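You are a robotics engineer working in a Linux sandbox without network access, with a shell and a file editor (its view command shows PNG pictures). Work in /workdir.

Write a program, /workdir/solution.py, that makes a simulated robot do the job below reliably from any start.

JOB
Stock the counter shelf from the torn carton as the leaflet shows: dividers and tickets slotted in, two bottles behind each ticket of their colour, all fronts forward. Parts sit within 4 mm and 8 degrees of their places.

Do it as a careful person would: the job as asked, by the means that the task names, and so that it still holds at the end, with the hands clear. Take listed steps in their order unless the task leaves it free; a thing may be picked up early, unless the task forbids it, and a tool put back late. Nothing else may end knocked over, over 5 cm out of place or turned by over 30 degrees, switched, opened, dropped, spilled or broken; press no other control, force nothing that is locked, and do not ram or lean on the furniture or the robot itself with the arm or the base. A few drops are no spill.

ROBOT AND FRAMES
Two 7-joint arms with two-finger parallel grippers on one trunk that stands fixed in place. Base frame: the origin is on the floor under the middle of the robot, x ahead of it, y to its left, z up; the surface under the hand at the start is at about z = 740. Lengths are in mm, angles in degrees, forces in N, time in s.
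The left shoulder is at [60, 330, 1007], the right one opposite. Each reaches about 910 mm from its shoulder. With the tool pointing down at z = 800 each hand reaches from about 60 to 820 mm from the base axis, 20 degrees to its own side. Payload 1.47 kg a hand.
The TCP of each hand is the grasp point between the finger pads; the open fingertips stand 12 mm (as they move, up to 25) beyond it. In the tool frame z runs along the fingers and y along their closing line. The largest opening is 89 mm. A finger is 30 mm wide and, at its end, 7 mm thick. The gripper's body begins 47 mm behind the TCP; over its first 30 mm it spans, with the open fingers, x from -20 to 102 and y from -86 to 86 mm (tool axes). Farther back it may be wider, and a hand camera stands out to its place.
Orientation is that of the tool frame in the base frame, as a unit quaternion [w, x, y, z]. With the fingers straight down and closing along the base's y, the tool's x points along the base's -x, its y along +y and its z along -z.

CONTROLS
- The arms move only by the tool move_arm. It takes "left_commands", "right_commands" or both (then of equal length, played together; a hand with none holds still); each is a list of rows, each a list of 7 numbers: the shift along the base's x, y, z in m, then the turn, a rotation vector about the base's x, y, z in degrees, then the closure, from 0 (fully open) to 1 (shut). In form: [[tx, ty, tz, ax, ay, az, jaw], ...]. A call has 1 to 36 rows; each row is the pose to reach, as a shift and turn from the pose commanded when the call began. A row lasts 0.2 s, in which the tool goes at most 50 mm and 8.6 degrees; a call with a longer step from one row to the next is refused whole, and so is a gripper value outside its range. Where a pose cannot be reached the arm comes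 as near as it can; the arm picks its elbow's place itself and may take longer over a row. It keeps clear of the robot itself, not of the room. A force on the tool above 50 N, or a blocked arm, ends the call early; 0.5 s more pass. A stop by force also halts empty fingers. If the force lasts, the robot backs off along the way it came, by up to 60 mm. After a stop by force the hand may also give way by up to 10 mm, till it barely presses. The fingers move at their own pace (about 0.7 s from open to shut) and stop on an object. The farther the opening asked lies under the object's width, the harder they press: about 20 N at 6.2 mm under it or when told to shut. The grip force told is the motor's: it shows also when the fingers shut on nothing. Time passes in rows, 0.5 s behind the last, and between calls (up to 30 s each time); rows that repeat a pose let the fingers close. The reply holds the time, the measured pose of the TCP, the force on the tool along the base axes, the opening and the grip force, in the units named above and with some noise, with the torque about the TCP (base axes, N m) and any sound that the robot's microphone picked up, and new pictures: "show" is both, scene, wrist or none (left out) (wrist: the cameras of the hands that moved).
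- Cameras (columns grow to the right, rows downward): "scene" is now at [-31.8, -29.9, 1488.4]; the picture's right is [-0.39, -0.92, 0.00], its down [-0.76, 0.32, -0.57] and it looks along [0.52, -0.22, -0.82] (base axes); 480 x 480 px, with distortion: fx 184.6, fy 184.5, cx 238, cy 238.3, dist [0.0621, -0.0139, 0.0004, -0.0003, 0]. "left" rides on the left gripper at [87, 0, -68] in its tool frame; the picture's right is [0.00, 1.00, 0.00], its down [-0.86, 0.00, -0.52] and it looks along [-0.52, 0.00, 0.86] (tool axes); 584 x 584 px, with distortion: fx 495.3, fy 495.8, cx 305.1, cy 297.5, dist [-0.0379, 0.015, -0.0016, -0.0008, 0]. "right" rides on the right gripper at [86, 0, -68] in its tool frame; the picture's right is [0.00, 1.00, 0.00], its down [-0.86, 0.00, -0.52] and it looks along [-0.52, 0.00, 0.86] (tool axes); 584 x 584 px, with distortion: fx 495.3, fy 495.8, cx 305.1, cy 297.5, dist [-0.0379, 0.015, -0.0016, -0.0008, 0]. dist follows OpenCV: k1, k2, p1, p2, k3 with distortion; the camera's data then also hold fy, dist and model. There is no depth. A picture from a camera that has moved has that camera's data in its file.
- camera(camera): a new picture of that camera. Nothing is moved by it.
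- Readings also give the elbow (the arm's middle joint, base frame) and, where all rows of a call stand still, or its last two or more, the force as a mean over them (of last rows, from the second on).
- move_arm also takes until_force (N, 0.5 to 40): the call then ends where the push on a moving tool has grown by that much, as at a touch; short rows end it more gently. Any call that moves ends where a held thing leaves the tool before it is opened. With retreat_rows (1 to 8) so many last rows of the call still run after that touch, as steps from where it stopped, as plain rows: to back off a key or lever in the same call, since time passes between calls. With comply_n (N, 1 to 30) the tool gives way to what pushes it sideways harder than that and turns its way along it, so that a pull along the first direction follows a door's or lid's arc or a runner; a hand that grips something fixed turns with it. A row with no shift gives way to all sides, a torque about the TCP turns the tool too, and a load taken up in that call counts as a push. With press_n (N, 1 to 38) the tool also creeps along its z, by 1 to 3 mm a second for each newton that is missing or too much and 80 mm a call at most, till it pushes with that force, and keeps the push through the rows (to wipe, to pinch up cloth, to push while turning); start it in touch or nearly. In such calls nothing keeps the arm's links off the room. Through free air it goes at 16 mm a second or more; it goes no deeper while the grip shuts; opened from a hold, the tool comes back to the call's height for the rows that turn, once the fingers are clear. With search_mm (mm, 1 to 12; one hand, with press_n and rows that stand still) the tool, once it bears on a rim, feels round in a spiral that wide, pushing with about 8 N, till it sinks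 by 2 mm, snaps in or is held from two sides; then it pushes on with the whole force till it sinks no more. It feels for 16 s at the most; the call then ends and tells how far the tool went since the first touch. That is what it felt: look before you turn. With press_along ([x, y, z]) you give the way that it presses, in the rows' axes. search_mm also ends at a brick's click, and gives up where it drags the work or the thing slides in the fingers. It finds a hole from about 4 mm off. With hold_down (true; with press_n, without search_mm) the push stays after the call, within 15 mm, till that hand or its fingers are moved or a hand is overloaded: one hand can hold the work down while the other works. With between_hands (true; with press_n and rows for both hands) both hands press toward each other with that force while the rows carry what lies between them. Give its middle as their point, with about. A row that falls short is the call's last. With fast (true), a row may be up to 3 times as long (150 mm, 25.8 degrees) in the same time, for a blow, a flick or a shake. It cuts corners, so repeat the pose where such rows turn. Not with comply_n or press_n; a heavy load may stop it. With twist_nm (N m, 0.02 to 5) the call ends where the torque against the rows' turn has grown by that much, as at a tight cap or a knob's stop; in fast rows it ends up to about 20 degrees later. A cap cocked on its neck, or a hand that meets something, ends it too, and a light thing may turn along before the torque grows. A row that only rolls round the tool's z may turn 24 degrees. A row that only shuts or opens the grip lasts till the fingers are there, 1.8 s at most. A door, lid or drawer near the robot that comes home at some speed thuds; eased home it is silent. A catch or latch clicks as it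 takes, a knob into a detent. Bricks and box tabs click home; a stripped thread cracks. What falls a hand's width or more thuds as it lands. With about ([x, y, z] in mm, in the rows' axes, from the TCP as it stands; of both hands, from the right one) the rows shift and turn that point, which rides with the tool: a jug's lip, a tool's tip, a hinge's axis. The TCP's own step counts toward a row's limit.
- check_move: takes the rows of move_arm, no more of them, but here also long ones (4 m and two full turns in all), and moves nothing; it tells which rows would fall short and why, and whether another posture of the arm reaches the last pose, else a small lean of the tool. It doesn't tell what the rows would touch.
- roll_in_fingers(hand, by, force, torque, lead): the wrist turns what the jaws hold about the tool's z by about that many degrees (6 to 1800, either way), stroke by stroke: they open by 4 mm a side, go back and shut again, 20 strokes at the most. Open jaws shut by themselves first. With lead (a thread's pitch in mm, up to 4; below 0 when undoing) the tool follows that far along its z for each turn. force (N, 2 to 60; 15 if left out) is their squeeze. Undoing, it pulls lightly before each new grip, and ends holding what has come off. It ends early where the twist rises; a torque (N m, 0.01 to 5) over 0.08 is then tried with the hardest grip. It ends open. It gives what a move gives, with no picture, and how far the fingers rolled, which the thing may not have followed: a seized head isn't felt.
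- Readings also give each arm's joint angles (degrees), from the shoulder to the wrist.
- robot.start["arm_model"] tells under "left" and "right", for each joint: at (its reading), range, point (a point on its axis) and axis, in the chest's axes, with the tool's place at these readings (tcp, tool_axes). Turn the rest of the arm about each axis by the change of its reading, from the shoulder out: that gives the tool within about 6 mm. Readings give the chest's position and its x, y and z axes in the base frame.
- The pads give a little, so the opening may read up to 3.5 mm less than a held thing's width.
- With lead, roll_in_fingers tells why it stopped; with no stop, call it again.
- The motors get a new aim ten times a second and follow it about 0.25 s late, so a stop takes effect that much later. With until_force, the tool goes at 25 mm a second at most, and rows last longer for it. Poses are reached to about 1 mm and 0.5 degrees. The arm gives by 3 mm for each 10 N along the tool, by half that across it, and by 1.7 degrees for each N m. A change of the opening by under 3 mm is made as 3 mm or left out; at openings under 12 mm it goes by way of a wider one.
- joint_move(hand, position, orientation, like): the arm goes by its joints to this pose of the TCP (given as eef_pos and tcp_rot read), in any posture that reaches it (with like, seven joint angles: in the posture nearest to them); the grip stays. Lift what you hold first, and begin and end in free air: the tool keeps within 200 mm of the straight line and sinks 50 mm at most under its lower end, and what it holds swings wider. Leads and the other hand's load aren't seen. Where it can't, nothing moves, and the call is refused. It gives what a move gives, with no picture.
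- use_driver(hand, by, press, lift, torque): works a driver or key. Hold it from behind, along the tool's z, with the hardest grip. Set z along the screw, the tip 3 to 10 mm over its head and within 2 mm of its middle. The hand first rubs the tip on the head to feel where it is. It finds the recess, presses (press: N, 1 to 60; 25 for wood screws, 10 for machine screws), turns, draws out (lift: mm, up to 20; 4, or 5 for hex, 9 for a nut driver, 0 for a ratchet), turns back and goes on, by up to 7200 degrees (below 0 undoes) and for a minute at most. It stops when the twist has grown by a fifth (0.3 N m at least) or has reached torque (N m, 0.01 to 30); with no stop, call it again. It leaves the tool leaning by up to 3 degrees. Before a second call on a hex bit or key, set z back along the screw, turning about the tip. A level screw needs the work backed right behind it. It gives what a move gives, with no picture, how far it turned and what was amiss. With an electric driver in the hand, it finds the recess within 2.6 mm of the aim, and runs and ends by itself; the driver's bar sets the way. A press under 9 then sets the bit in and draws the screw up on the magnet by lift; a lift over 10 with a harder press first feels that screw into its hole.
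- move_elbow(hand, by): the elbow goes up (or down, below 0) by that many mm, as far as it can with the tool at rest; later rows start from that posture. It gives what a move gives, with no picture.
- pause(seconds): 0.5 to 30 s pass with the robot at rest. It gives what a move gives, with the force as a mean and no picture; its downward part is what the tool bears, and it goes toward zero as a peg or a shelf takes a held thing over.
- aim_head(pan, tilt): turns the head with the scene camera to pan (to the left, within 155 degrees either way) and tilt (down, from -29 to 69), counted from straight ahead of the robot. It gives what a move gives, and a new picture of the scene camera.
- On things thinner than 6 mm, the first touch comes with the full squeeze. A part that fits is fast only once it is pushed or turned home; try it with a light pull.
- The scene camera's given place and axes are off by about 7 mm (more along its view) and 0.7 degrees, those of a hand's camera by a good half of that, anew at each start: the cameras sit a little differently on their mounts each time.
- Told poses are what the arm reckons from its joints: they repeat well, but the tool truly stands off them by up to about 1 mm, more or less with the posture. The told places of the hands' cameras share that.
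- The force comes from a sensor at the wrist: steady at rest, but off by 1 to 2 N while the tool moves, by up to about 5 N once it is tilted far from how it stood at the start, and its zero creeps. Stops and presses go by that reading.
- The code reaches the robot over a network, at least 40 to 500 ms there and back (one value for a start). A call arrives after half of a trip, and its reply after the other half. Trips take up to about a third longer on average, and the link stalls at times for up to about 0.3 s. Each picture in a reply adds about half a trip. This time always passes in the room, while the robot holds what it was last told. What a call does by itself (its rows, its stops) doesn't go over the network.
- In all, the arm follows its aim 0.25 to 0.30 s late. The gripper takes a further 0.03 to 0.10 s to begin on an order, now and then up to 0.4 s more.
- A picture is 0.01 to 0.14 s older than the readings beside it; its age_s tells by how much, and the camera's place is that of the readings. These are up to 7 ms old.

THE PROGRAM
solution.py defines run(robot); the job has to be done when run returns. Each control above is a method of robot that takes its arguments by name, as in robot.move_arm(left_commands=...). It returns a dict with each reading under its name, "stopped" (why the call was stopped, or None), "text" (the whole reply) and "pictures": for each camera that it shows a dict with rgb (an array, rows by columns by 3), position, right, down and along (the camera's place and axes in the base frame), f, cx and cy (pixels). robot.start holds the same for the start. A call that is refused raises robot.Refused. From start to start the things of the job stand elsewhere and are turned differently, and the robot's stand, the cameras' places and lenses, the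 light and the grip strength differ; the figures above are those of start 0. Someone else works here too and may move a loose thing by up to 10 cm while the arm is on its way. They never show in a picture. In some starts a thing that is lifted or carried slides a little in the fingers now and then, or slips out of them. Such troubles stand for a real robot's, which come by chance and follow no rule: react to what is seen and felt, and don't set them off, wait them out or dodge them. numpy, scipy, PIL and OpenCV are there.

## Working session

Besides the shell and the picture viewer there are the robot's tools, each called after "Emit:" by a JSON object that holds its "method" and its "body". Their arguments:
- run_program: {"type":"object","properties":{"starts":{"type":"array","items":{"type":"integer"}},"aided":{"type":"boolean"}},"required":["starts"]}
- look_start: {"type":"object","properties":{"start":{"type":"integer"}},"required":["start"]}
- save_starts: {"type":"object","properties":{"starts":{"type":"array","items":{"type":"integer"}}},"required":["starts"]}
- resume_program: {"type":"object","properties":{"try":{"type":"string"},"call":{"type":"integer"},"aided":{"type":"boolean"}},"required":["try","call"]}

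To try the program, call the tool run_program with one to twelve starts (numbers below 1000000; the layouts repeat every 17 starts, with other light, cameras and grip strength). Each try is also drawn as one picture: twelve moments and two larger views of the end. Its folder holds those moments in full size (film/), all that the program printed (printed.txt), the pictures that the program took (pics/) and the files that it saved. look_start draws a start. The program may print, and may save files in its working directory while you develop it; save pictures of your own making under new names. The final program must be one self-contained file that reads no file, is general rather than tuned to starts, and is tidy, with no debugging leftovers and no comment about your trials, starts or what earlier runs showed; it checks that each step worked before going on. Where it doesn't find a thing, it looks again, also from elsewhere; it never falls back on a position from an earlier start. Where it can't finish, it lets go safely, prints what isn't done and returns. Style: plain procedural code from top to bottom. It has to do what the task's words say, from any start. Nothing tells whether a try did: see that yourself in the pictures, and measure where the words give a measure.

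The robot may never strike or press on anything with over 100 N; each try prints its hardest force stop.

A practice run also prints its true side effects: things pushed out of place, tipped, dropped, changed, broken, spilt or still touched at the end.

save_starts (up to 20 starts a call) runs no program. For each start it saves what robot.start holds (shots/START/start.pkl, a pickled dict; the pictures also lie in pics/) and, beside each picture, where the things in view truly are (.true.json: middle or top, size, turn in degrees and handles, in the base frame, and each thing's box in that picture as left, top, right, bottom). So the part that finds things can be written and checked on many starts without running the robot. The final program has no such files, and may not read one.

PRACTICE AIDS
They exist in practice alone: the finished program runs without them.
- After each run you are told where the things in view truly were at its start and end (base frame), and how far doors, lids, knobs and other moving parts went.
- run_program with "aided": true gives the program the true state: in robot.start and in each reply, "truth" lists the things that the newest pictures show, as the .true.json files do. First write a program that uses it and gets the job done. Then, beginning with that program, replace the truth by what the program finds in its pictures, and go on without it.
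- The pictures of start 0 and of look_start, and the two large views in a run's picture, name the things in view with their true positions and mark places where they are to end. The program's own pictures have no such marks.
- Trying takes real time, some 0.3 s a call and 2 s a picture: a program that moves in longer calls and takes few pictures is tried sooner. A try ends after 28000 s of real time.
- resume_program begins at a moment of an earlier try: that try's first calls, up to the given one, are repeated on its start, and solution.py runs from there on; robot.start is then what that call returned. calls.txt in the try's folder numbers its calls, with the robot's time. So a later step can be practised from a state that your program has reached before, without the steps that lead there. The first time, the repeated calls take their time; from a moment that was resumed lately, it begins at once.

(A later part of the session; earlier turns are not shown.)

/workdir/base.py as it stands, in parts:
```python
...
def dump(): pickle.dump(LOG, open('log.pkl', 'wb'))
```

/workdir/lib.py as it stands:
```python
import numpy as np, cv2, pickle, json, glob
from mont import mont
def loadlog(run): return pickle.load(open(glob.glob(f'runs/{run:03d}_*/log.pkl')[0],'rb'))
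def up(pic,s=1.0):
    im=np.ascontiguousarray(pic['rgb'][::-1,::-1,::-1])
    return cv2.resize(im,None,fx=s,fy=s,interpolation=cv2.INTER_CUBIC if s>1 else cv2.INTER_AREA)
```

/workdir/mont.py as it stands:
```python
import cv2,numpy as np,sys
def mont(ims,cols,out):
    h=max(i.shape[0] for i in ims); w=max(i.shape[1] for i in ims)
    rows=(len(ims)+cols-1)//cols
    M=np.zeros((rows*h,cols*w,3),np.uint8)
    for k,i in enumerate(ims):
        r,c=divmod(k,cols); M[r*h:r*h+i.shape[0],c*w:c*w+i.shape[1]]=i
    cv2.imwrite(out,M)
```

View /workdir/v/a.png

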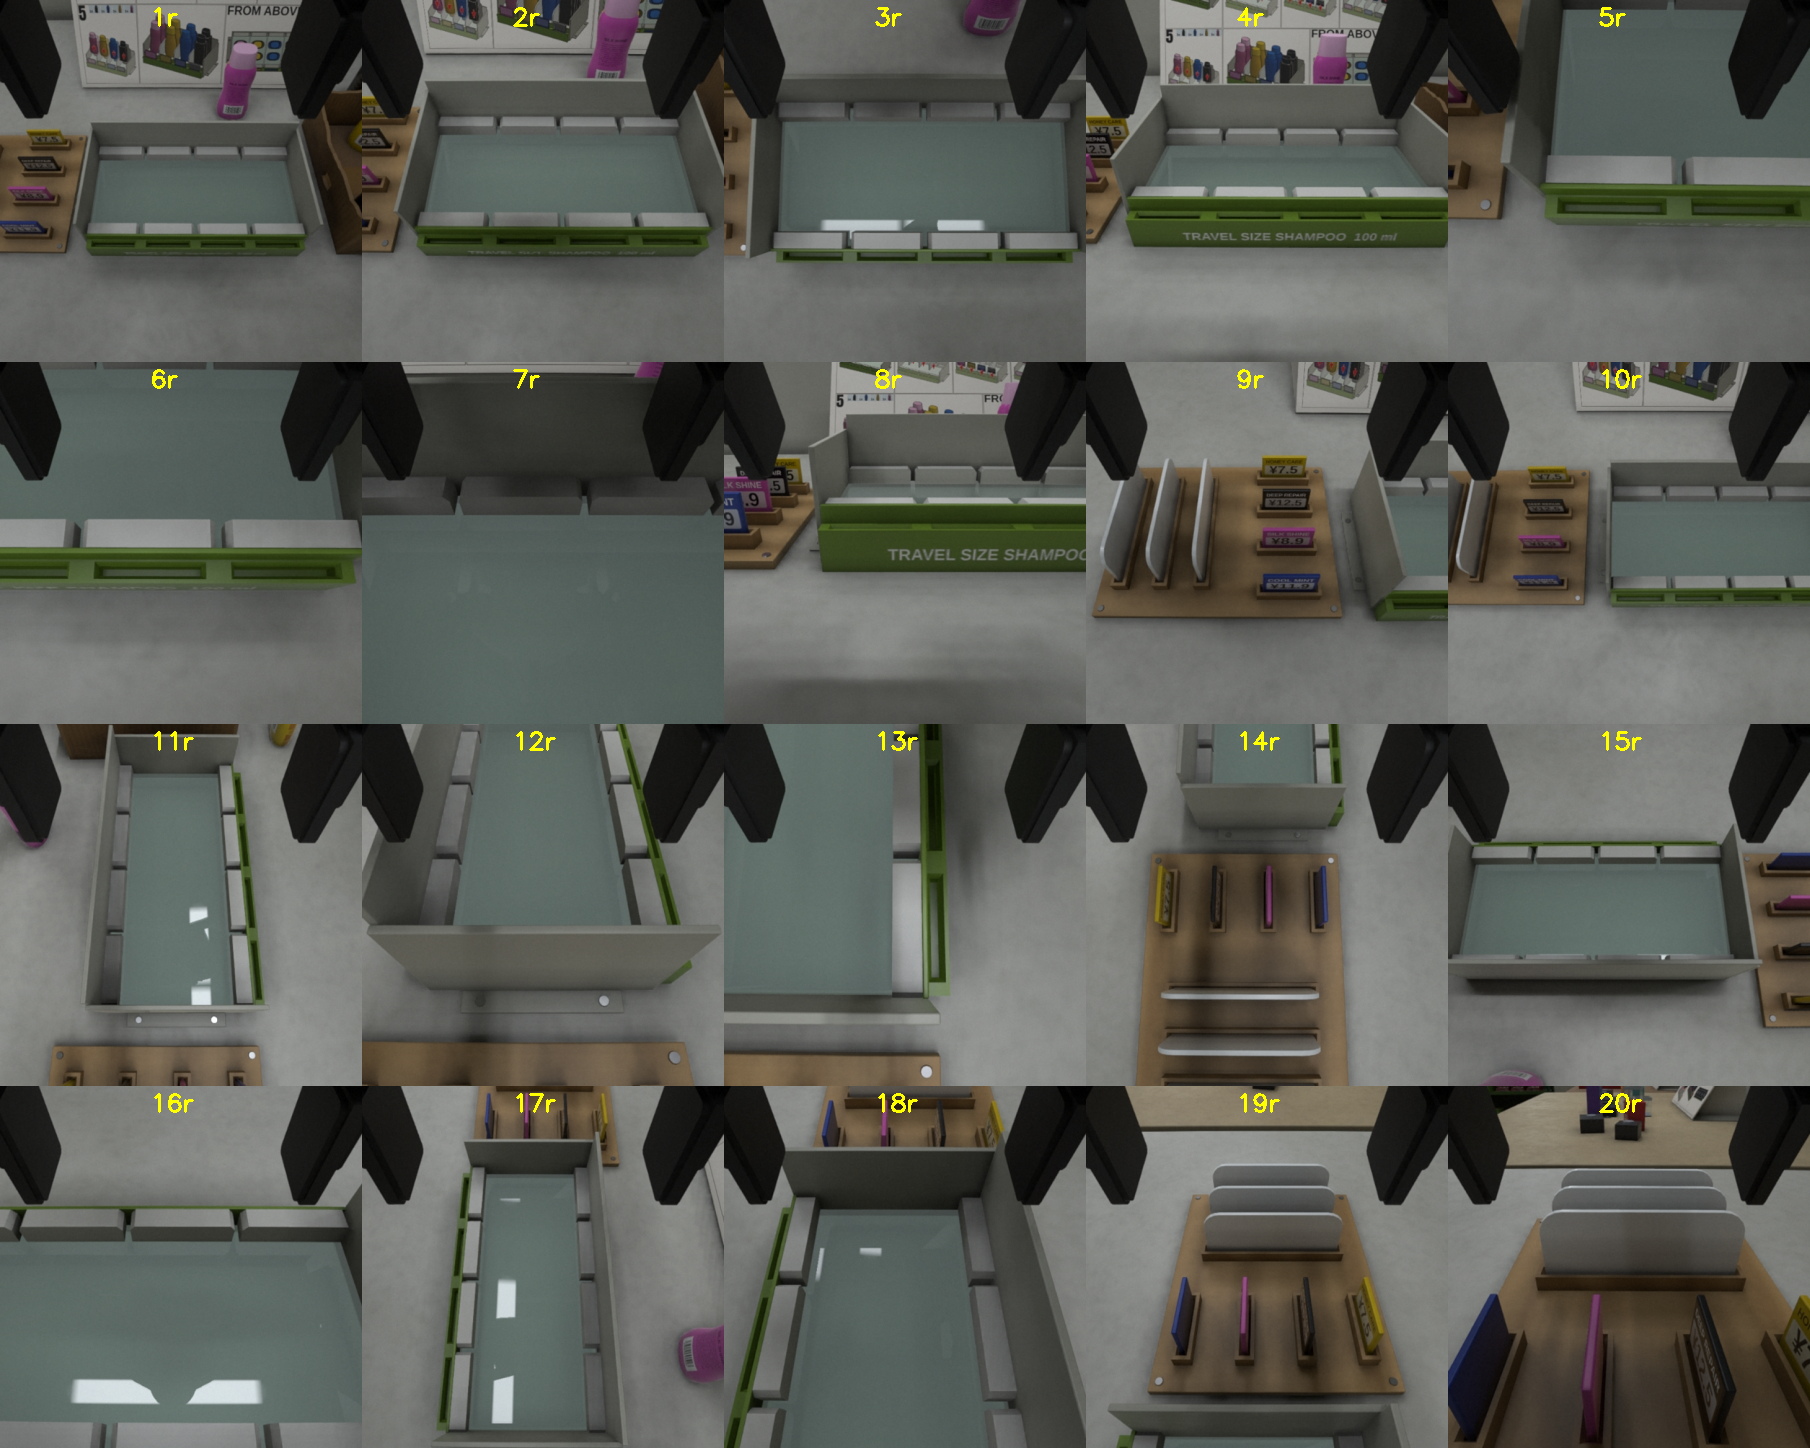

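View /workdir/v/b.png

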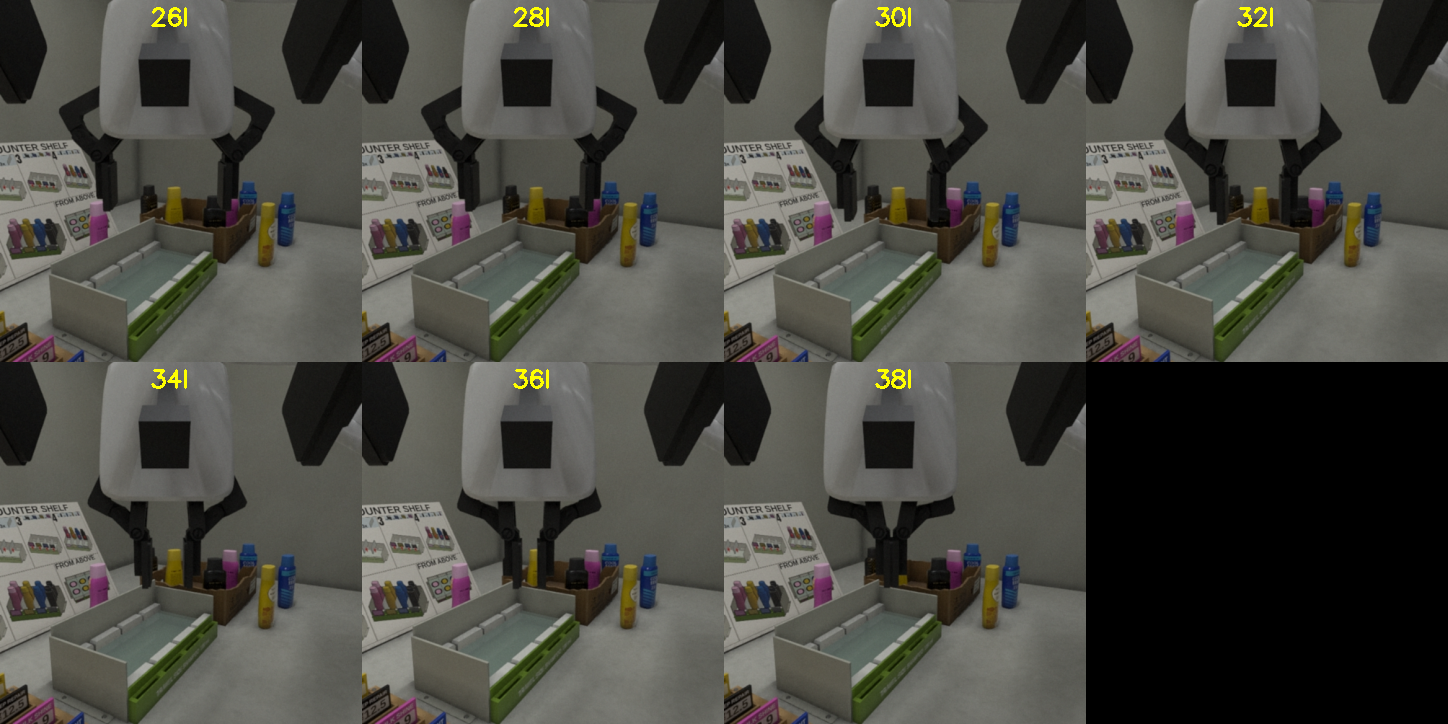

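```bash
cd /workdir; cat >> lib.py <<'E'
def grid(im,s,x0=0,y0=0,step=50):
    for v in range(0,600,step):
        x=int((v-x0+0.5)*s); y=int((v-y0+0.5)*s)
        if 0<=x<im.shape[1]: cv2.line(im,(x,0),(x,8),(0,255,255),1); cv2.putText(im,str(v),(x+2,20),0,0.4,(0,255,255),1)
        if 0<=y<im.shape[0]: cv2.line(im,(0,y),(8,y),(0,255,255),1); cv2.putText(im,str(v),(10,y+4),0,0.4,(0,255,255),1)
    return im
def bright(im,g=1.6): return np.clip(im.astype(np.float32)*g,0,255).astype(np.uint8)
E
python3 - <<'E'
from lib import *
L=loadlog(4)
mont([bright(up(L[i]['pictures']['right'],1.5)) for i in (2,11,6,12)],2,'v/a.png')
E
```

```text
(no output)
```

View /workdir/v/a.png

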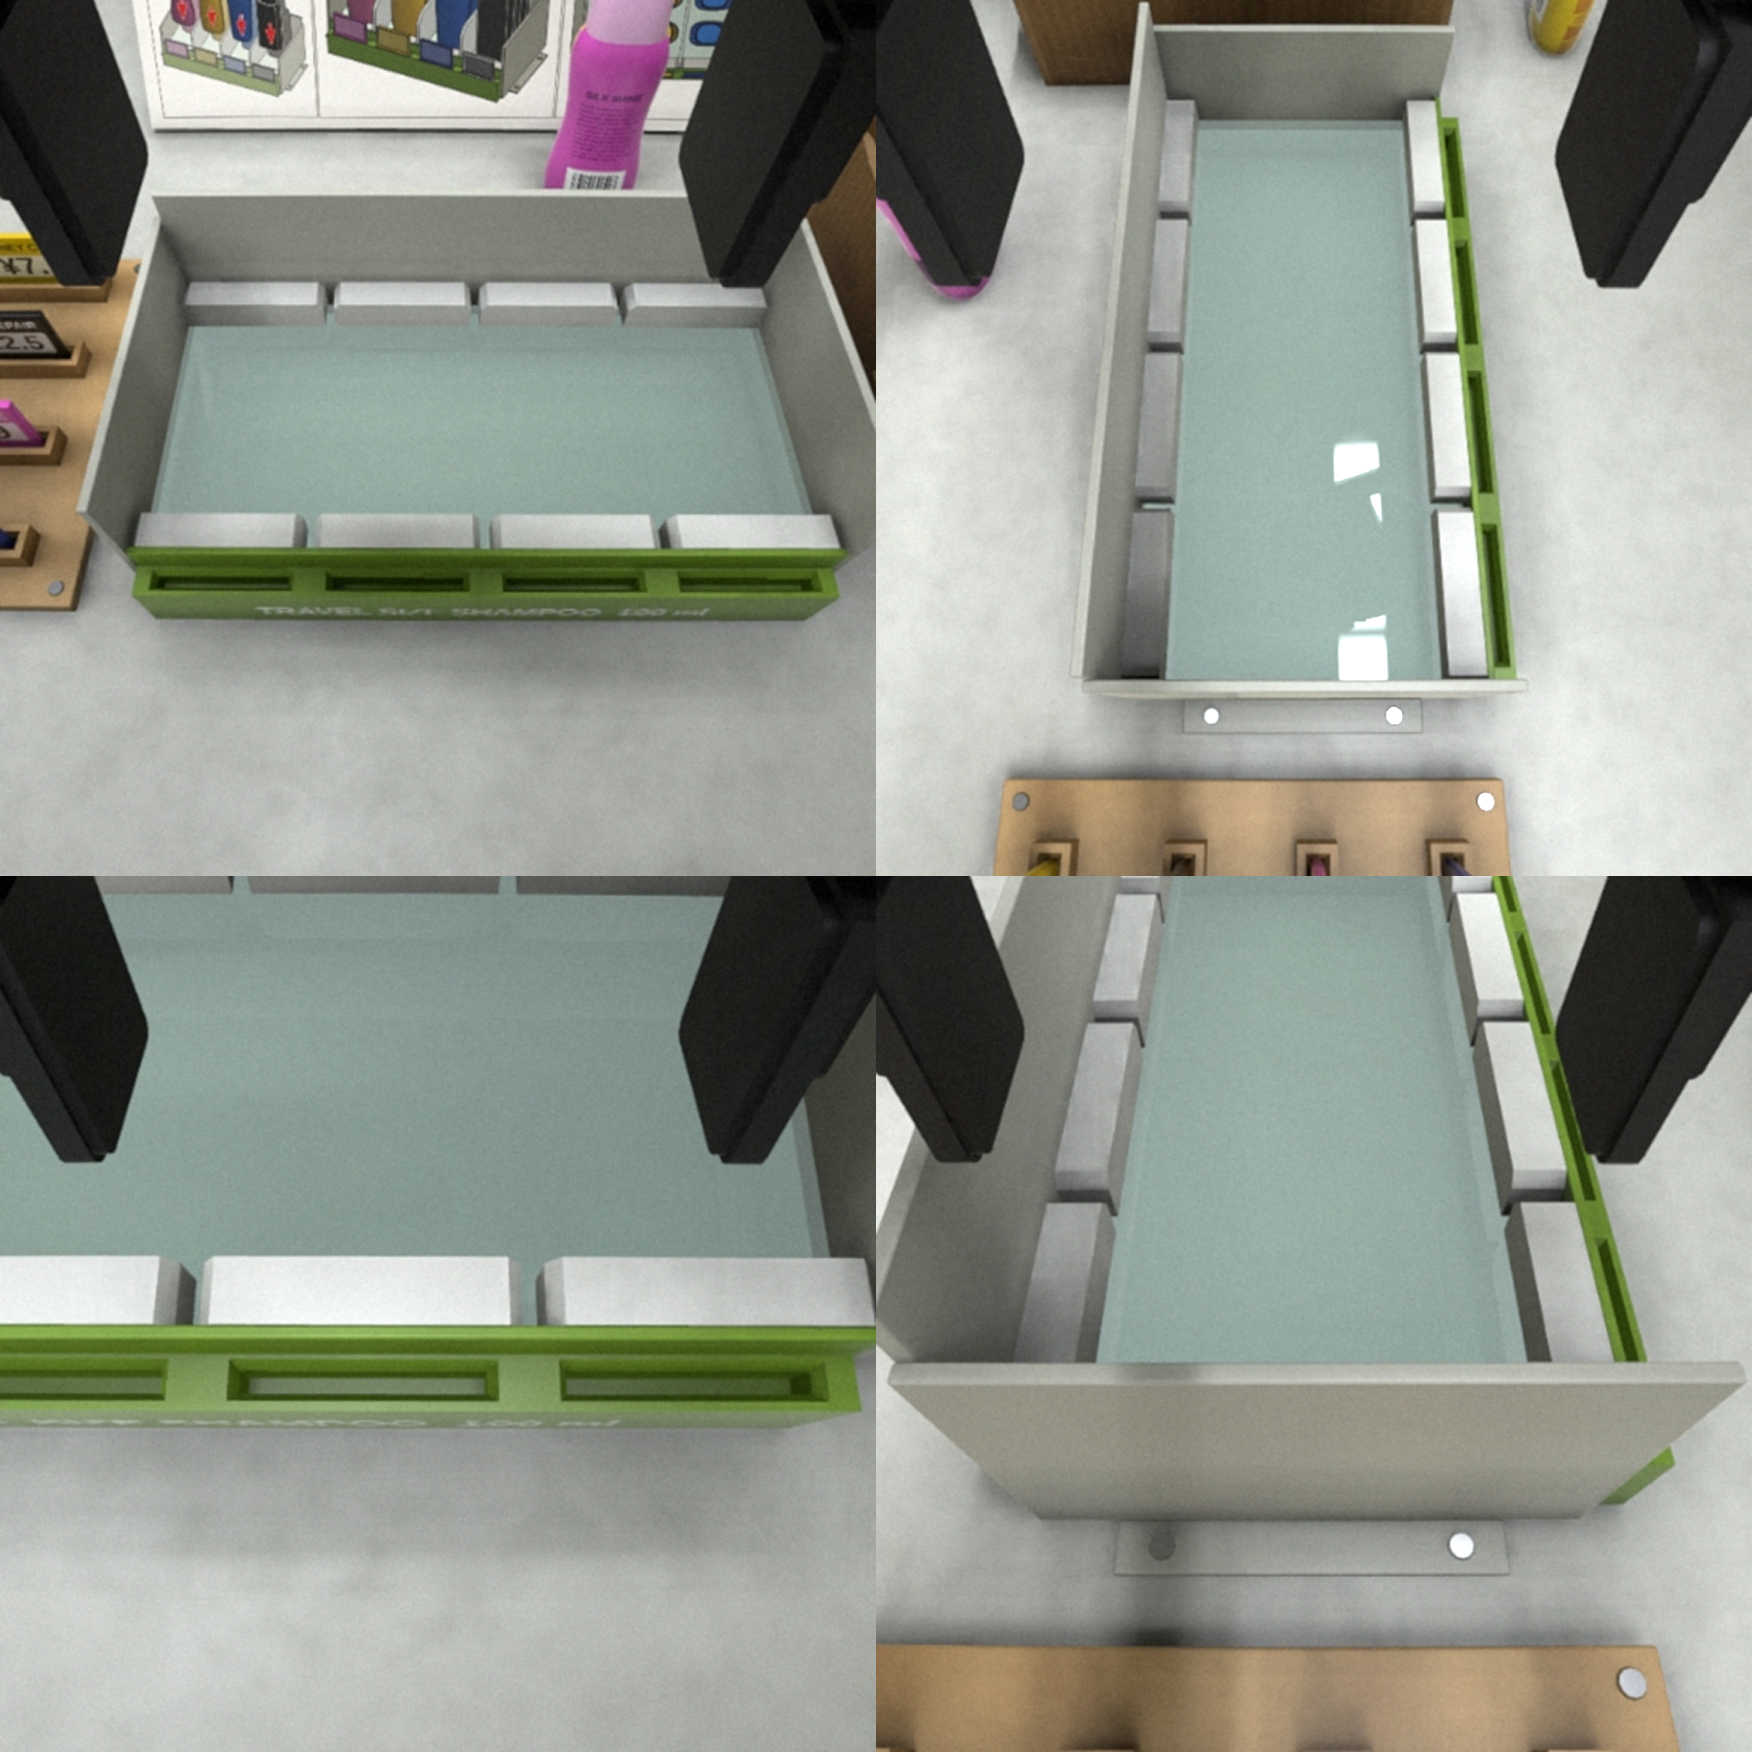

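```bash
cd /workdir; cat >> lib.py <<'E'
def camR(p): 
    R=np.array([p['right'],p['down'],p['along']],float).T
    u,s,vt=np.linalg.svd(R); return u@vt
def Kof(p): return np.array([[p['f'],0,p['cx']],[0,p['fy'],p['cy']],[0,0,1]])
def ray(p,uv):
    n=cv2.undistortPoints(np.array(uv,float).reshape(-1,1,2),Kof(p),np.array(p['dist'],float)).reshape(-1,2)
    d=np.c_[n,np.ones(len(n))]@camR(p).T
    return d/np.linalg.norm(d,axis=1)[:,None]
def proj(p,X):
    Xc=(np.asarray(X,float).reshape(-1,3)-p['position'])@camR(p)
    x=Xc[:,0]/Xc[:,2]; y=Xc[:,1]/Xc[:,2]; k1,k2,p1,p2,k3=p['dist']; r=x*x+y*y
    f=1+k1*r+k2*r*r
    return np.c_[p['f']*(x*f+2*p1*x*y+p2*(r+2*x*x))+p['cx'],p['fy']*(y*f+p1*(r+2*y*y)+2*p2*x*y)+p['cy']]
def tri(obs):
    A=np.zeros((3,3));b=np.zeros(3)
    for p,uv in obs:
        d=ray(p,uv)[0]; M=np.eye(3)-np.outer(d,d); A+=M; b+=M@p['position']
    X=np.linalg.solve(A,b)
    return X,[float(np.round(np.linalg.norm(np.cross(X-p['position'],ray(p,uv)[0])),1)) for p,uv in obs]
def onz(p,uv,z):
    d=ray(p,uv); return p['position']+d*((z-p['position'][2])/d[:,2])[:,None]
E
python3 - <<'E'
from lib import *
L=loadlog(4)
off={2:(0,0),11:(876,0),6:(0,876),12:(876,876)}
def o(i,x,y): return L[i]['pictures']['right'],(583-((x-off[i][0]+.5)/1.5-.5),583-((y-off[i][1]+.5)/1.5-.5))
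for n,ob in {
 'fb2 far-left':[o(2,321,515),o(11,1432,486),o(12,1506,1169)],
 'fb2 far-right':[o(2,476,515),o(11,1422,353),o(12,1482,1023)],
 'fb3 far-left':[o(2,493,515),o(6,205,1257),o(12,1478,1003)],
 'fb3 far-right':[o(2,652,516),o(6,510,1258),o(12,1456,894)],
 'fb4 far-right':[o(2,830,516),o(6,864,1260),o(11,1406,101)],
 'bb2 far-left':[o(2,339,283),o(12,1057,1169),o(11,1138,485)],
 'bb2 near-left':[o(2,337,305),o(12,1113,1169),o(11,1173,486)],
 'left wall top front outer':[o(2,78,512),o(12,1741,1382),o(11,1527,690)],
 'left wall top back outer':[o(12,890,1382),o(11,1083,690),o(2,152,220)],
 'back wall top left':[o(2,153,197),o(11,1083,677)],
 'rail top near right':[o(2,838,595),o(6,861,1411),o(11,1458,118)],
 'rail top near left':[o(2,132,592),o(12,1674,1462)],
 'rail bot near left':[o(2,155,618),o(12,1620,1503)],
 'green wall far right':[o(2,843,549),o(11,1437,97)],
 'slot3 far-left':[o(2,503,572),o(6,229,1360)],
 'slot3 near-left':[o(2,503,590),o(6,226,1401)],
 'slot3 near-right':[o(2,646,591),o(6,499,1402)],
 'rack near right top':[o(2,76,606),o(11,1501,779),o(12,1655,1646)],
}.items():
    X,e=tri(ob); print(n,X.round(1),e)
E
```

```text
fb2 far-left [ 563.6 -234.6  784.3] [0.9, 0.8, 0.8]
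fb2 far-right [ 562.8 -294.2  783.4] [0.6, 0.5, 1.0]
fb3 far-left [ 562.4 -301.8  783.7] [1.1, 1.0, 0.2]
fb3 far-right [ 561.8 -362.5  783.9] [0.9, 0.5, 0.4]
fb4 far-right [ 561.1 -432.2  785.9] [0.4, 1.2, 0.8]
bb2 far-left [ 679.8 -234.8  786.6] [1.0, 1.1, 0.8]
bb2 near-left [ 665.8 -234.5  786.9] [1.3, 1.4, 0.6]
left wall top front outer [ 546.8 -157.   821.9] [0.4, 0.8, 0.9]
left wall top back outer [ 684.  -157.3  823.5] [0.8, 0.9, 0.6]
back wall top left [ 681.1 -161.9  838.9] [0.7, 0.7]
rail top near right [ 533.  -432.5  775. ] [0.3, 0.7, 0.4]
rail top near left [ 535.9 -160.6  772.5] [0.2, 0.2]
rail bot near left [ 535.6 -160.4  740.8] [0.3, 0.3]
green wall far right [ 546.5 -431.9  789.3] [0.4, 0.4]
slot3 far-left [ 544.4 -305.2  770.6] [0.4, 0.4]
slot3 near-left [ 536.4 -305.   771.1] [1.0, 1.0]
slot3 near-right [ 535.3 -359.8  773.6] [0.7, 0.7]
rack near right top [ 537.9 -126.8  746.7] [1.3, 0.8, 0.6]
```

```bash
cd /workdir; cat > fitmodel.py <<'E'
from lib import *
from scipy.spatial.transform import Rotation as Rot
from scipy.optimize import least_squares
from scipy.ndimage import map_coordinates
import sys
P0=dict(sx=615,sy=-297,syaw=0,z0=740,D=67,gt=3,hg=47,xr=81,hr=32,W=136,slx=75.5,slw=4,sll=27.5,pitch=68,hb=44,xb=52,g=4,wt=4,hs=82,hback=98,xs=69,hf=30,gs=2.6,
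 rx=635,ry=0,ryaw=0,rX=97,rY=127,rh=6,ty=-72,th=51,tw=26,dh=66,tsx=6,tsy=30,tsh=16,dsx=70.5,dsy=6)
def rect(x0,x1,y0,y1,z): 
    c=[(x0,y0,z),(x1,y0,z),(x1,y1,z),(x0,y1,z)]
    return [(c[i],c[(i+1)%4]) for i in range(4)]
def model(P):
    g=type('g',(),P); E=[];B=[]
    for k in range(4):
        yc=(k-1.5)*g.pitch
        y0=yc-g.pitch/2+g.g if k>0 else -g.W; y1=yc+g.pitch/2-g.g if k<3 else g.W
        for s in (-1,1):
            a,b=sorted((s*g.xb,s*g.D))
            E+=[((s*g.xb,y0,g.hb),(s*g.xb,y1,g.hb))]
            if k>0:E+=[((a,y0,g.hb),(b,y0,g.hb))]
            if k<3:E+=[((a,y1,g.hb),(b,y1,g.hb))]
            E+=[((s*g.xb,y0,g.hf),(s*g.xb,y1,g.hf))]
            if k>0:E+=[((s*g.xb,yc-g.pitch/2+g.gs,g.hf),(s*g.xb,yc-g.pitch/2+g.gs,g.hb-5))]
            if k<3:E+=[((s*g.xb,yc+g.pitch/2-g.gs,g.hf),(s*g.xb,yc+g.pitch/2-g.gs,g.hb-5))]
            B.append((a,b,y0,y1,0,g.hb))
        E+=rect(-g.slx-g.slw,-g.slx+g.slw,yc-g.sll,yc+g.sll,g.hr)
    E+=[((-g.D,-g.W,g.hg),(-g.D,g.W,g.hg)),((-g.xr,-g.W,g.hr),(-g.xr,g.W,g.hr)),((-g.xr,-g.W,0),(-g.xr,g.W,0)),((-g.D-g.gt,-g.W,g.hg),(-g.D-g.gt,g.W,g.hg))]
    for s in (-1,1):
        E+=[((-g.xr,s*g.W,0),(-g.xr,s*g.W,g.hr)),((-g.xr,s*g.W,g.hr),(-g.D-g.gt,s*g.W,g.hr))]
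        E+=[((-g.xs,s*g.W,g.hs),(g.D,s*g.W,g.hs)),((-g.xs,s*(g.W+g.wt),g.hs),(g.D,s*(g.W+g.wt),g.hs)),((-g.xs,s*(g.W+g.wt),g.hs),(-g.xs,s*(g.W+g.wt),0))]
        E+=[((-g.xb,s*g.W,g.hf),(g.xb,s*g.W,g.hf))]
        a,b=sorted((s*g.W,s*(g.W+g.wt))); B.append((-g.xs,g.xs,a,b,0,g.hs))
    E+=[((g.D,-g.W,g.hback),(g.D,g.W,g.hback)),((g.D,-g.W,g.hb),(g.D,g.W,g.hb))]
    B+=[(-g.D-g.gt,-g.D,-g.W,g.W,0,g.hg),(-g.xr,-g.D,-g.W,g.W,0,g.hr),(g.D,g.D+g.gt,-g.W,g.W,0,g.hback),(-g.D,g.D,-g.W,g.W,0,g.hf)]
    E2=rect(-g.rX,g.rX,-g.rY,g.rY,g.rh);B2=[(-g.rX,g.rX,-g.rY,g.rY,0,g.rh)]
    for x in (-75,-25,25,75):
        E2+=rect(x-2,x+2,g.ty-g.tw,g.ty+g.tw,g.th)+rect(x-g.tsx,x+g.tsx,g.ty-g.tsy,g.ty+g.tsy,g.tsh)
        B2+=[(x-2,x+2,g.ty-g.tw,g.ty+g.tw,0,g.th),(x-g.tsx,x+g.tsx,g.ty-g.tsy,g.ty+g.tsy,0,g.tsh)]
    for y in (16,58,100):
        E2+=[((-48,y+s,g.dh),(48,y+s,g.dh)) for s in (-2,2)]+rect(-g.dsx,g.dsx,y-g.dsy,y+g.dsy,g.tsh)
        B2+=[(-66.5,66.5,y-2,y+2,0,g.dh),(-g.dsx,g.dsx,y-g.dsy,y+g.dsy,0,g.tsh)]
    out=[];boxes=[]
    for e,b,x,y,a in ((E,B,g.sx,g.sy,g.syaw),(E2,B2,g.rx,g.ry,g.ryaw)):
        R=Rot.from_euler('z',a,degrees=True).as_matrix(); o=np.array([x,y,g.z0])
        out.append(np.array(e,float)@R.T+o)
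        b=np.array(b,float); boxes.append(np.c_[b[:,0::2]+o,b[:,1::2]+o])
    return np.vstack(out),np.vstack(boxes)
def visible(c,X,boxes):
    d=X-c; lo=boxes[:,:3]+.6; hi=boxes[:,3:]-.6
    t0=(lo[None]-c)/d[:,None]; t1=(hi[None]-c)/d[:,None]
    a=np.minimum(t0,t1).max(2); b=np.maximum(t0,t1).min(2)
    return ~((a<b)&(a<0.999)&(b>0)).any(1)
def corrected(p,c):
    R=camR(p); q=dict(p); q['position']=p['position']+R@c[:3]
    R2=R@Rot.from_rotvec(c[3:6],degrees=True).as_matrix()
    q['right'],q['down'],q['along']=R2.T; return q
FM=np.zeros((584,584),np.uint8)
cv2.fillPoly(FM,[np.array([(0,0),(100,0),(135,110),(105,225),(40,225),(0,170)]),np.array([(584,0),(470,0),(430,110),(460,225),(530,225),(584,150)])],1)
FM=FM[::-1,::-1]
def fit(pics,P,free,c,ranges=(10,6,4,3,2,2),verbose=True):
    P=dict(P)
    imgs=[cv2.GaussianBlur(p['rgb'].astype(np.float32),(0,0),0.8) for p in pics]
    dv=np.zeros((len(pics),3))
    for rng in ranges:
        E,B=model(P); idx=[];tt=[]
        for i,(a,b) in enumerate(E):
            n=max(2,int(np.linalg.norm(a-b)/5)); idx+=[i]*n; tt+=list((np.arange(n)+1)/(n+1))
        idx=np.array(idx);tt=np.array(tt)[:,None]
        X=E[idx,0]*(1-tt)+E[idx,1]*tt; T=E[idx,1]-E[idx,0]; T/=np.linalg.norm(T,axis=1)[:,None]
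        M=[]
        for j,(p,im) in enumerate(zip(pics,imgs)):
            q=corrected(p,c); q['position']=q['position']+dv[j]
            uv=proj(q,X); t=proj(q,X+T)-uv; tl=np.linalg.norm(t,axis=1); t/=tl[:,None]; n=np.c_[-t[:,1],t[:,0]]
            dd=(X-q['position'])@camR(q)
            ok=visible(q['position'],X,B)&(uv.min(1)>12)&(uv.max(1)<571)&(tl>.3)&(dd[:,2]>20)
            ok[ok]&=FM[uv[ok,1].astype(int),uv[ok,0].astype(int)]==0
            k=np.where(ok)[0]; s=np.arange(-rng-1,rng+1.01,.5)
            pr=0
            for w in (-1.5,0,1.5):
                pts=uv[k,None]+s[None,:,None]*n[k,None]+w*t[k,None]
                pr=pr+cv2.remap(im,pts[...,0].astype(np.float32),pts[...,1].astype(np.float32),cv2.INTER_LINEAR)/3
            G=np.linalg.norm(pr[:,2:]-pr[:,:-2],axis=2); s=s[1:-1]
            pk=(G[:,1:-1]>=G[:,2:])&(G[:,1:-1]>G[:,:-2])
            sc=G[:,1:-1]*pk*np.exp(-.5*(s[1:-1]/(rng*.7))**2); m=sc.argmax(1)+1; r=np.arange(len(k))
            good=(sc.max(1)>0)&(G[r,m]>4)
            off=s[m]+.25*(G[r,m-1]-G[r,m+1])/(G[r,m-1]-2*G[r,m]+G[r,m+1]-1e-9)
            k2=k[good]; M.append((k2,uv[k2]+off[good,None]*n[k2],n[k2]))
        def res(v):
            Q=dict(P); Q.update(zip(free,v[6:6+len(free)])); E,_=model(Q); X=E[idx,0]*(1-tt)+E[idx,1]*tt
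            out=[]; d=v[6+len(free):].reshape(-1,3)
            for j,(p,(k,m,n)) in enumerate(zip(pics,M)):
                q=corrected(p,v[:6]); q['position']=q['position']+d[j]
                out.append(((proj(q,X[k])-m)*n).sum(1))
            return np.concatenate(out+[d.ravel()*2.0,(v[6:6+len(free)]-[P[f] for f in free])*.2])
        v=least_squares(res,np.r_[c,[P[f] for f in free],dv.ravel()],loss='soft_l1' if rng>3 else 'cauchy',f_scale=max(.6,rng/4),max_nfev=12)
        c=v.x[:6]; P.update(zip(free,v.x[6:6+len(free)])); dv=v.x[6+len(free):].reshape(-1,3)
        if verbose: print(rng,np.median(abs(v.fun)).round(3),len(v.fun),c.round(2))
    return P,c,dv
def draw(p,P,c,d,s=1.5):
    q=corrected(p,c); q['position']=q['position']+d; E,B=model(P); im=bright(up(p,s),1.5)
    for a,b in E:
        t=np.linspace(0,1,int(np.linalg.norm(a-b)/2)+2)[:,None]; X=a*(1-t)+b*t
        X=X[visible(q['position'],X,B)&(((X-q['position'])@camR(q))[:,2]>20)]
        if len(X):
            for u in ((583-proj(q,X))+.5)*s-.5:
                if 0<=u.min() and u.max()<im.shape[0]-1: im[int(round(u[1])),int(round(u[0]))]=(0,0,255)
    return im
if __name__=='__main__':
    L=loadlog(4); ids=[1,2,3,4,6,7,8,9,10,11,12,13,14,15,16,17,18,19,20]
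    pics=[L[i]['pictures']['right'] for i in ids]
    P,c,dv=fit(pics,P0,['sx','sy','rx','ry'],np.zeros(6),(12,8,6))
    P,c,dv=fit(pics,P,list(P0),c,(6,5,4,3,2))
    print({k:round(float(v),2) for k,v in P.items()}); print(dv.round(1).tolist())
    pickle.dump((P,c,dv),open('m4.pkl','wb'))
    mont([draw(pics[ids.index(i)],P,c,dv[ids.index(i)]) for i in (2,6,12,9)],2,'v/a.png')
E
time python3 fitmodel.py
```

```text
12 1.938 10416 [-0.86  0.48 -0.45  0.2   0.2  -0.12]
8 1.583 10422 [-0.92  0.77 -0.69  0.29  0.22 -0.19]
6 1.377 10366 [-0.84  1.06 -0.82  0.35  0.21 -0.22]
6 0.73 10347 [-1.6   0.38 -3.85  0.3   0.32 -0.31]
5 0.467 10415 [-1.48  0.52 -5.65  0.32  0.27 -0.25]
4 0.361 10563 [-1.59  0.46 -6.06  0.29  0.29 -0.31]
3 0.246 10371 [-1.49  0.62 -6.24  0.31  0.28 -0.31]
2 0.208 10170 [-1.48  0.45 -5.87  0.31  0.28 -0.32]
{'sx': 614.74, 'sy': -298.51, 'syaw': 0.09, 'z0': 738.89, 'D': 67.62, 'gt': 2.83, 'hg': 46.07, 'xr': 82.59, 'hr': 32.3, 'W': 140.01, 'slx': 77.38, 'slw': 3.19, 'sll': 28.53, 'pitch': 70.08, 'hb': 46.24, 'xb': 53.52, 'g': 5.42, 'wt': 3.89, 'hs': 85.24, 'hback': 99.79, 'xs': 70.26, 'hf': 30.09, 'gs': 2.47, 'rx': 634.36, 'ry': 1.29, 'ryaw': 0.02, 'rX': 100.09, 'rY': 124.31, 'rh': 8.1, 'ty': -71.65, 'th': 50.91, 'tw': 25.82, 'dh': 68.05, 'tsx': 4.48, 'tsy': 28.86, 'tsh': 20.74, 'dsx': 69.46, 'dsy': 4.43}
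[[-0.1, 0.1, -0.0], [0.1, 0.0, -0.2], [0.6, -0.5, 0.2], [0.1, -0.3, 0.4], [-0.0, -0.4, -0.2], [0.2, 0.2, 0.1], [-0.0, 0.3, -0.2], [-0.6, 0.3, -0.4], [-0.1, -0.5, -0.0], [0.2, -0.3, 0.2], [0.2, 0.3, -0.2], [-0.1, -0.0, 0.1], [-0.2, -0.1, 0.3], [0.0, -0.0, 0.1], [-0.0, 0.2, -0.1], [0.0, -0.2, 0.0], [-0.1, 0.1, -0.1], [0.0, 2.7, -0.0], [-0.1, 3.7, 0.2]]
real	0m24.373s
user	0m35.398s
sys	0m0.438s
```

View /workdir/v/a.png

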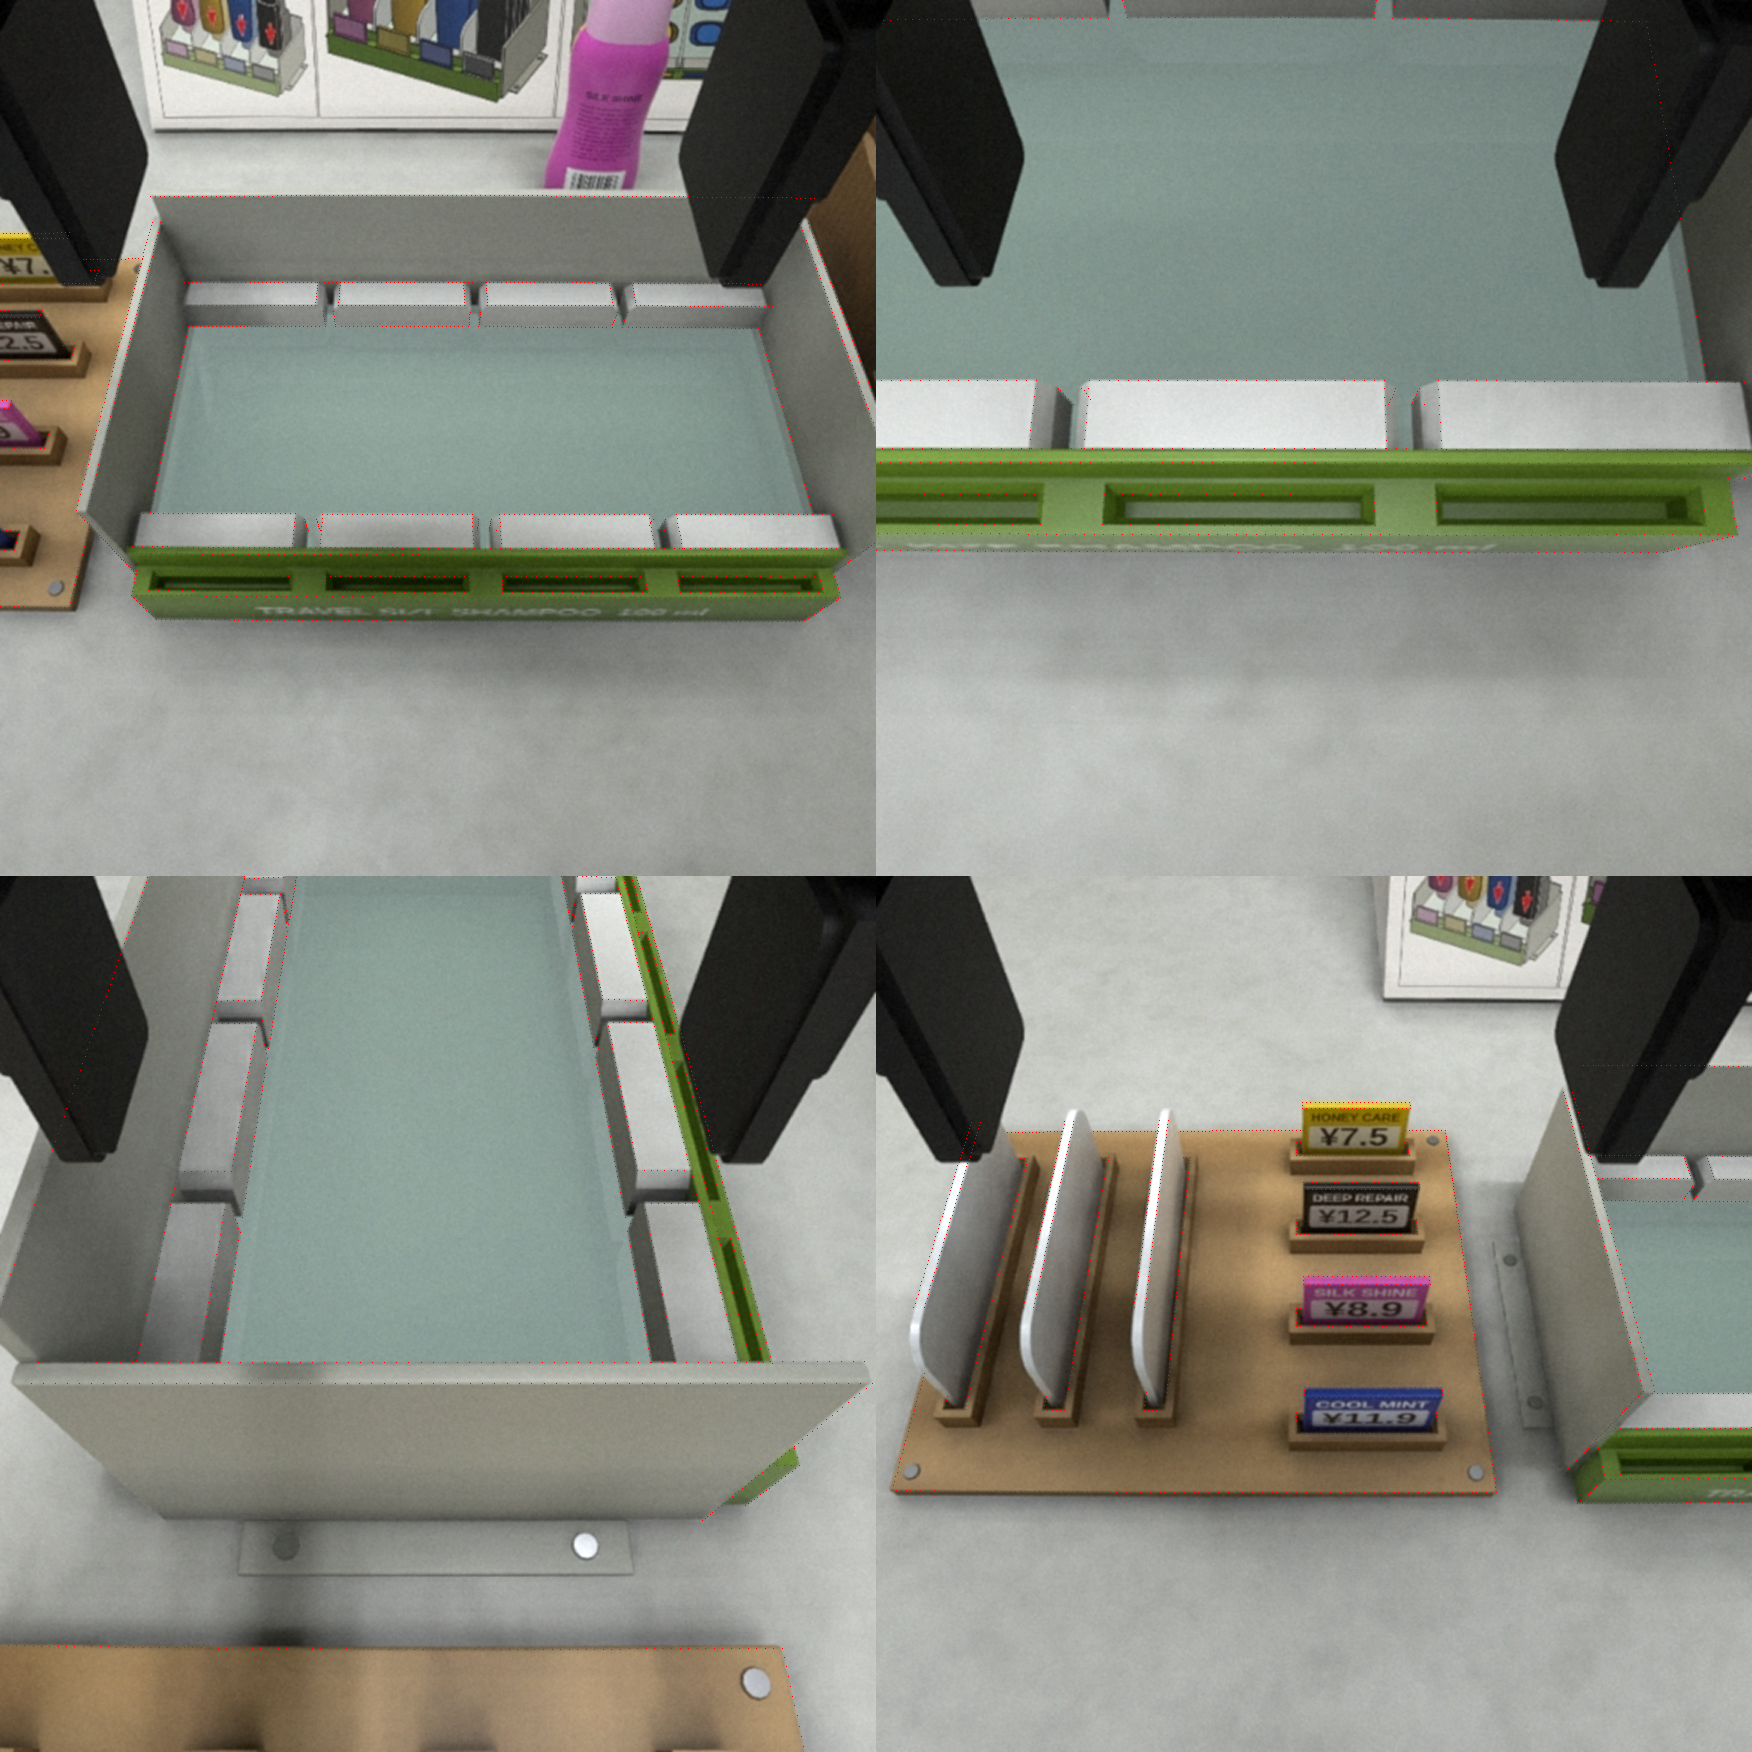

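```bash
cd /workdir; python3 - <<'E'
import re
s=open('fitmodel.py').read()
s=s.replace("rect(x-g.tsx,x+g.tsx,g.ty-g.tsy,g.ty+g.tsy,g.tsh)\n","rect(x-g.tsx,x+g.tsx,g.ty-g.tsy,g.ty+g.tsy,g.tsh)+rect(x-g.tsx+g.rim,x+g.tsx-g.rim,g.ty-g.tsy+g.rim,g.ty+g.tsy-g.rim,g.tsh)+rect(x-g.tsx,x+g.tsx,g.ty-g.tsy,g.ty+g.tsy,g.rh)\n")
s=s.replace("rect(-g.dsx,g.dsx,y-g.dsy,y+g.dsy,g.tsh)\n","rect(-g.dsx,g.dsx,y-g.dsy,y+g.dsy,g.tsh)+rect(-g.dsx+g.rim,g.dsx-g.rim,y-g.dsy+g.rim,y+g.dsy-g.rim,g.tsh)+rect(-g.dsx,g.dsx,y-g.dsy,y+g.dsy,g.rh)\n")
s=s[:s.index("if __name__")]
open('fitmodel.py','w').write(s)
E
cat > f2.py <<'E'
from fitmodel import *
L=loadlog(4); ids=[1,2,3,4,6,7,8,9,10,11,12,13,14,15,16,17,18,19,20]
pics=[L[i]['pictures']['right'] for i in ids]
P,c,dv=pickle.load(open('m4.pkl','rb'))
P.update(rim=2.5,tsx=7,tsy=31.5,tsh=20,dsx=72,dsy=7,dh=66,rY=125,ry=0.5,sy=-299,z0=739.5)
P,c,dv=fit(pics,P,list(P),c,(5,4,3,2,2))
print({k:round(float(v),2) for k,v in P.items()}); print(dv.round(1).tolist())
pickle.dump((P,c,dv),open('m4b.pkl','wb'))
mont([draw(pics[ids.index(i)],P,c,dv[ids.index(i)]) for i in (13,14,19,20)],2,'v/a.png')
E
python3 f2.py
```

```text
5 0.387 12232 [-1.51  0.77 -6.31  0.33  0.28 -0.31]
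4 0.316 12245 [-1.51  0.77 -6.24  0.31  0.28 -0.32]
3 0.216 12129 [-1.44  0.56 -5.8   0.3   0.27 -0.31]
2 0.208 11903 [-1.41  0.4  -5.51  0.3   0.27 -0.3 ]
2 0.208 11880 [-1.42  0.39 -5.45  0.3   0.27 -0.31]
{'sx': 614.69, 'sy': -298.38, 'syaw': 0.08, 'z0': 739.0, 'D': 67.52, 'gt': 2.85, 'hg': 45.79, 'xr': 82.57, 'hr': 31.94, 'W': 139.87, 'slx': 77.29, 'slw': 3.18, 'sll': 28.5, 'pitch': 70.01, 'hb': 46.0, 'xb': 53.46, 'g': 5.4, 'wt': 3.86, 'hs': 84.93, 'hback': 99.5, 'xs': 70.19, 'hf': 29.83, 'gs': 2.46, 'rx': 634.33, 'ry': 1.37, 'ryaw': 0.04, 'rX': 99.86, 'rY': 124.6, 'rh': 8.28, 'ty': -71.83, 'th': 50.63, 'tw': 25.72, 'dh': 66.24, 'tsx': 7.61, 'tsy': 32.02, 'tsh': 20.25, 'dsx': 72.57, 'dsy': 7.76, 'rim': 3.15}
[[-0.1, 0.2, -0.2], [0.0, 0.1, -0.3], [0.5, -0.4, 0.2], [0.2, -0.2, 0.3], [-0.0, -0.2, -0.1], [0.0, 0.2, 0.2], [0.2, 0.3, -0.2], [-0.4, 0.1, -0.7], [0.0, -0.5, -0.3], [0.1, -0.2, 0.1], [0.1, 0.3, -0.1], [-0.1, 0.0, 0.1], [-0.2, -0.2, 0.4], [-0.1, 0.1, 0.0], [0.0, 0.4, -0.0], [-0.0, -0.1, -0.0], [-0.1, 0.0, -0.1], [0.0, -0.1, 0.2], [-0.1, -0.2, 0.3]]
```

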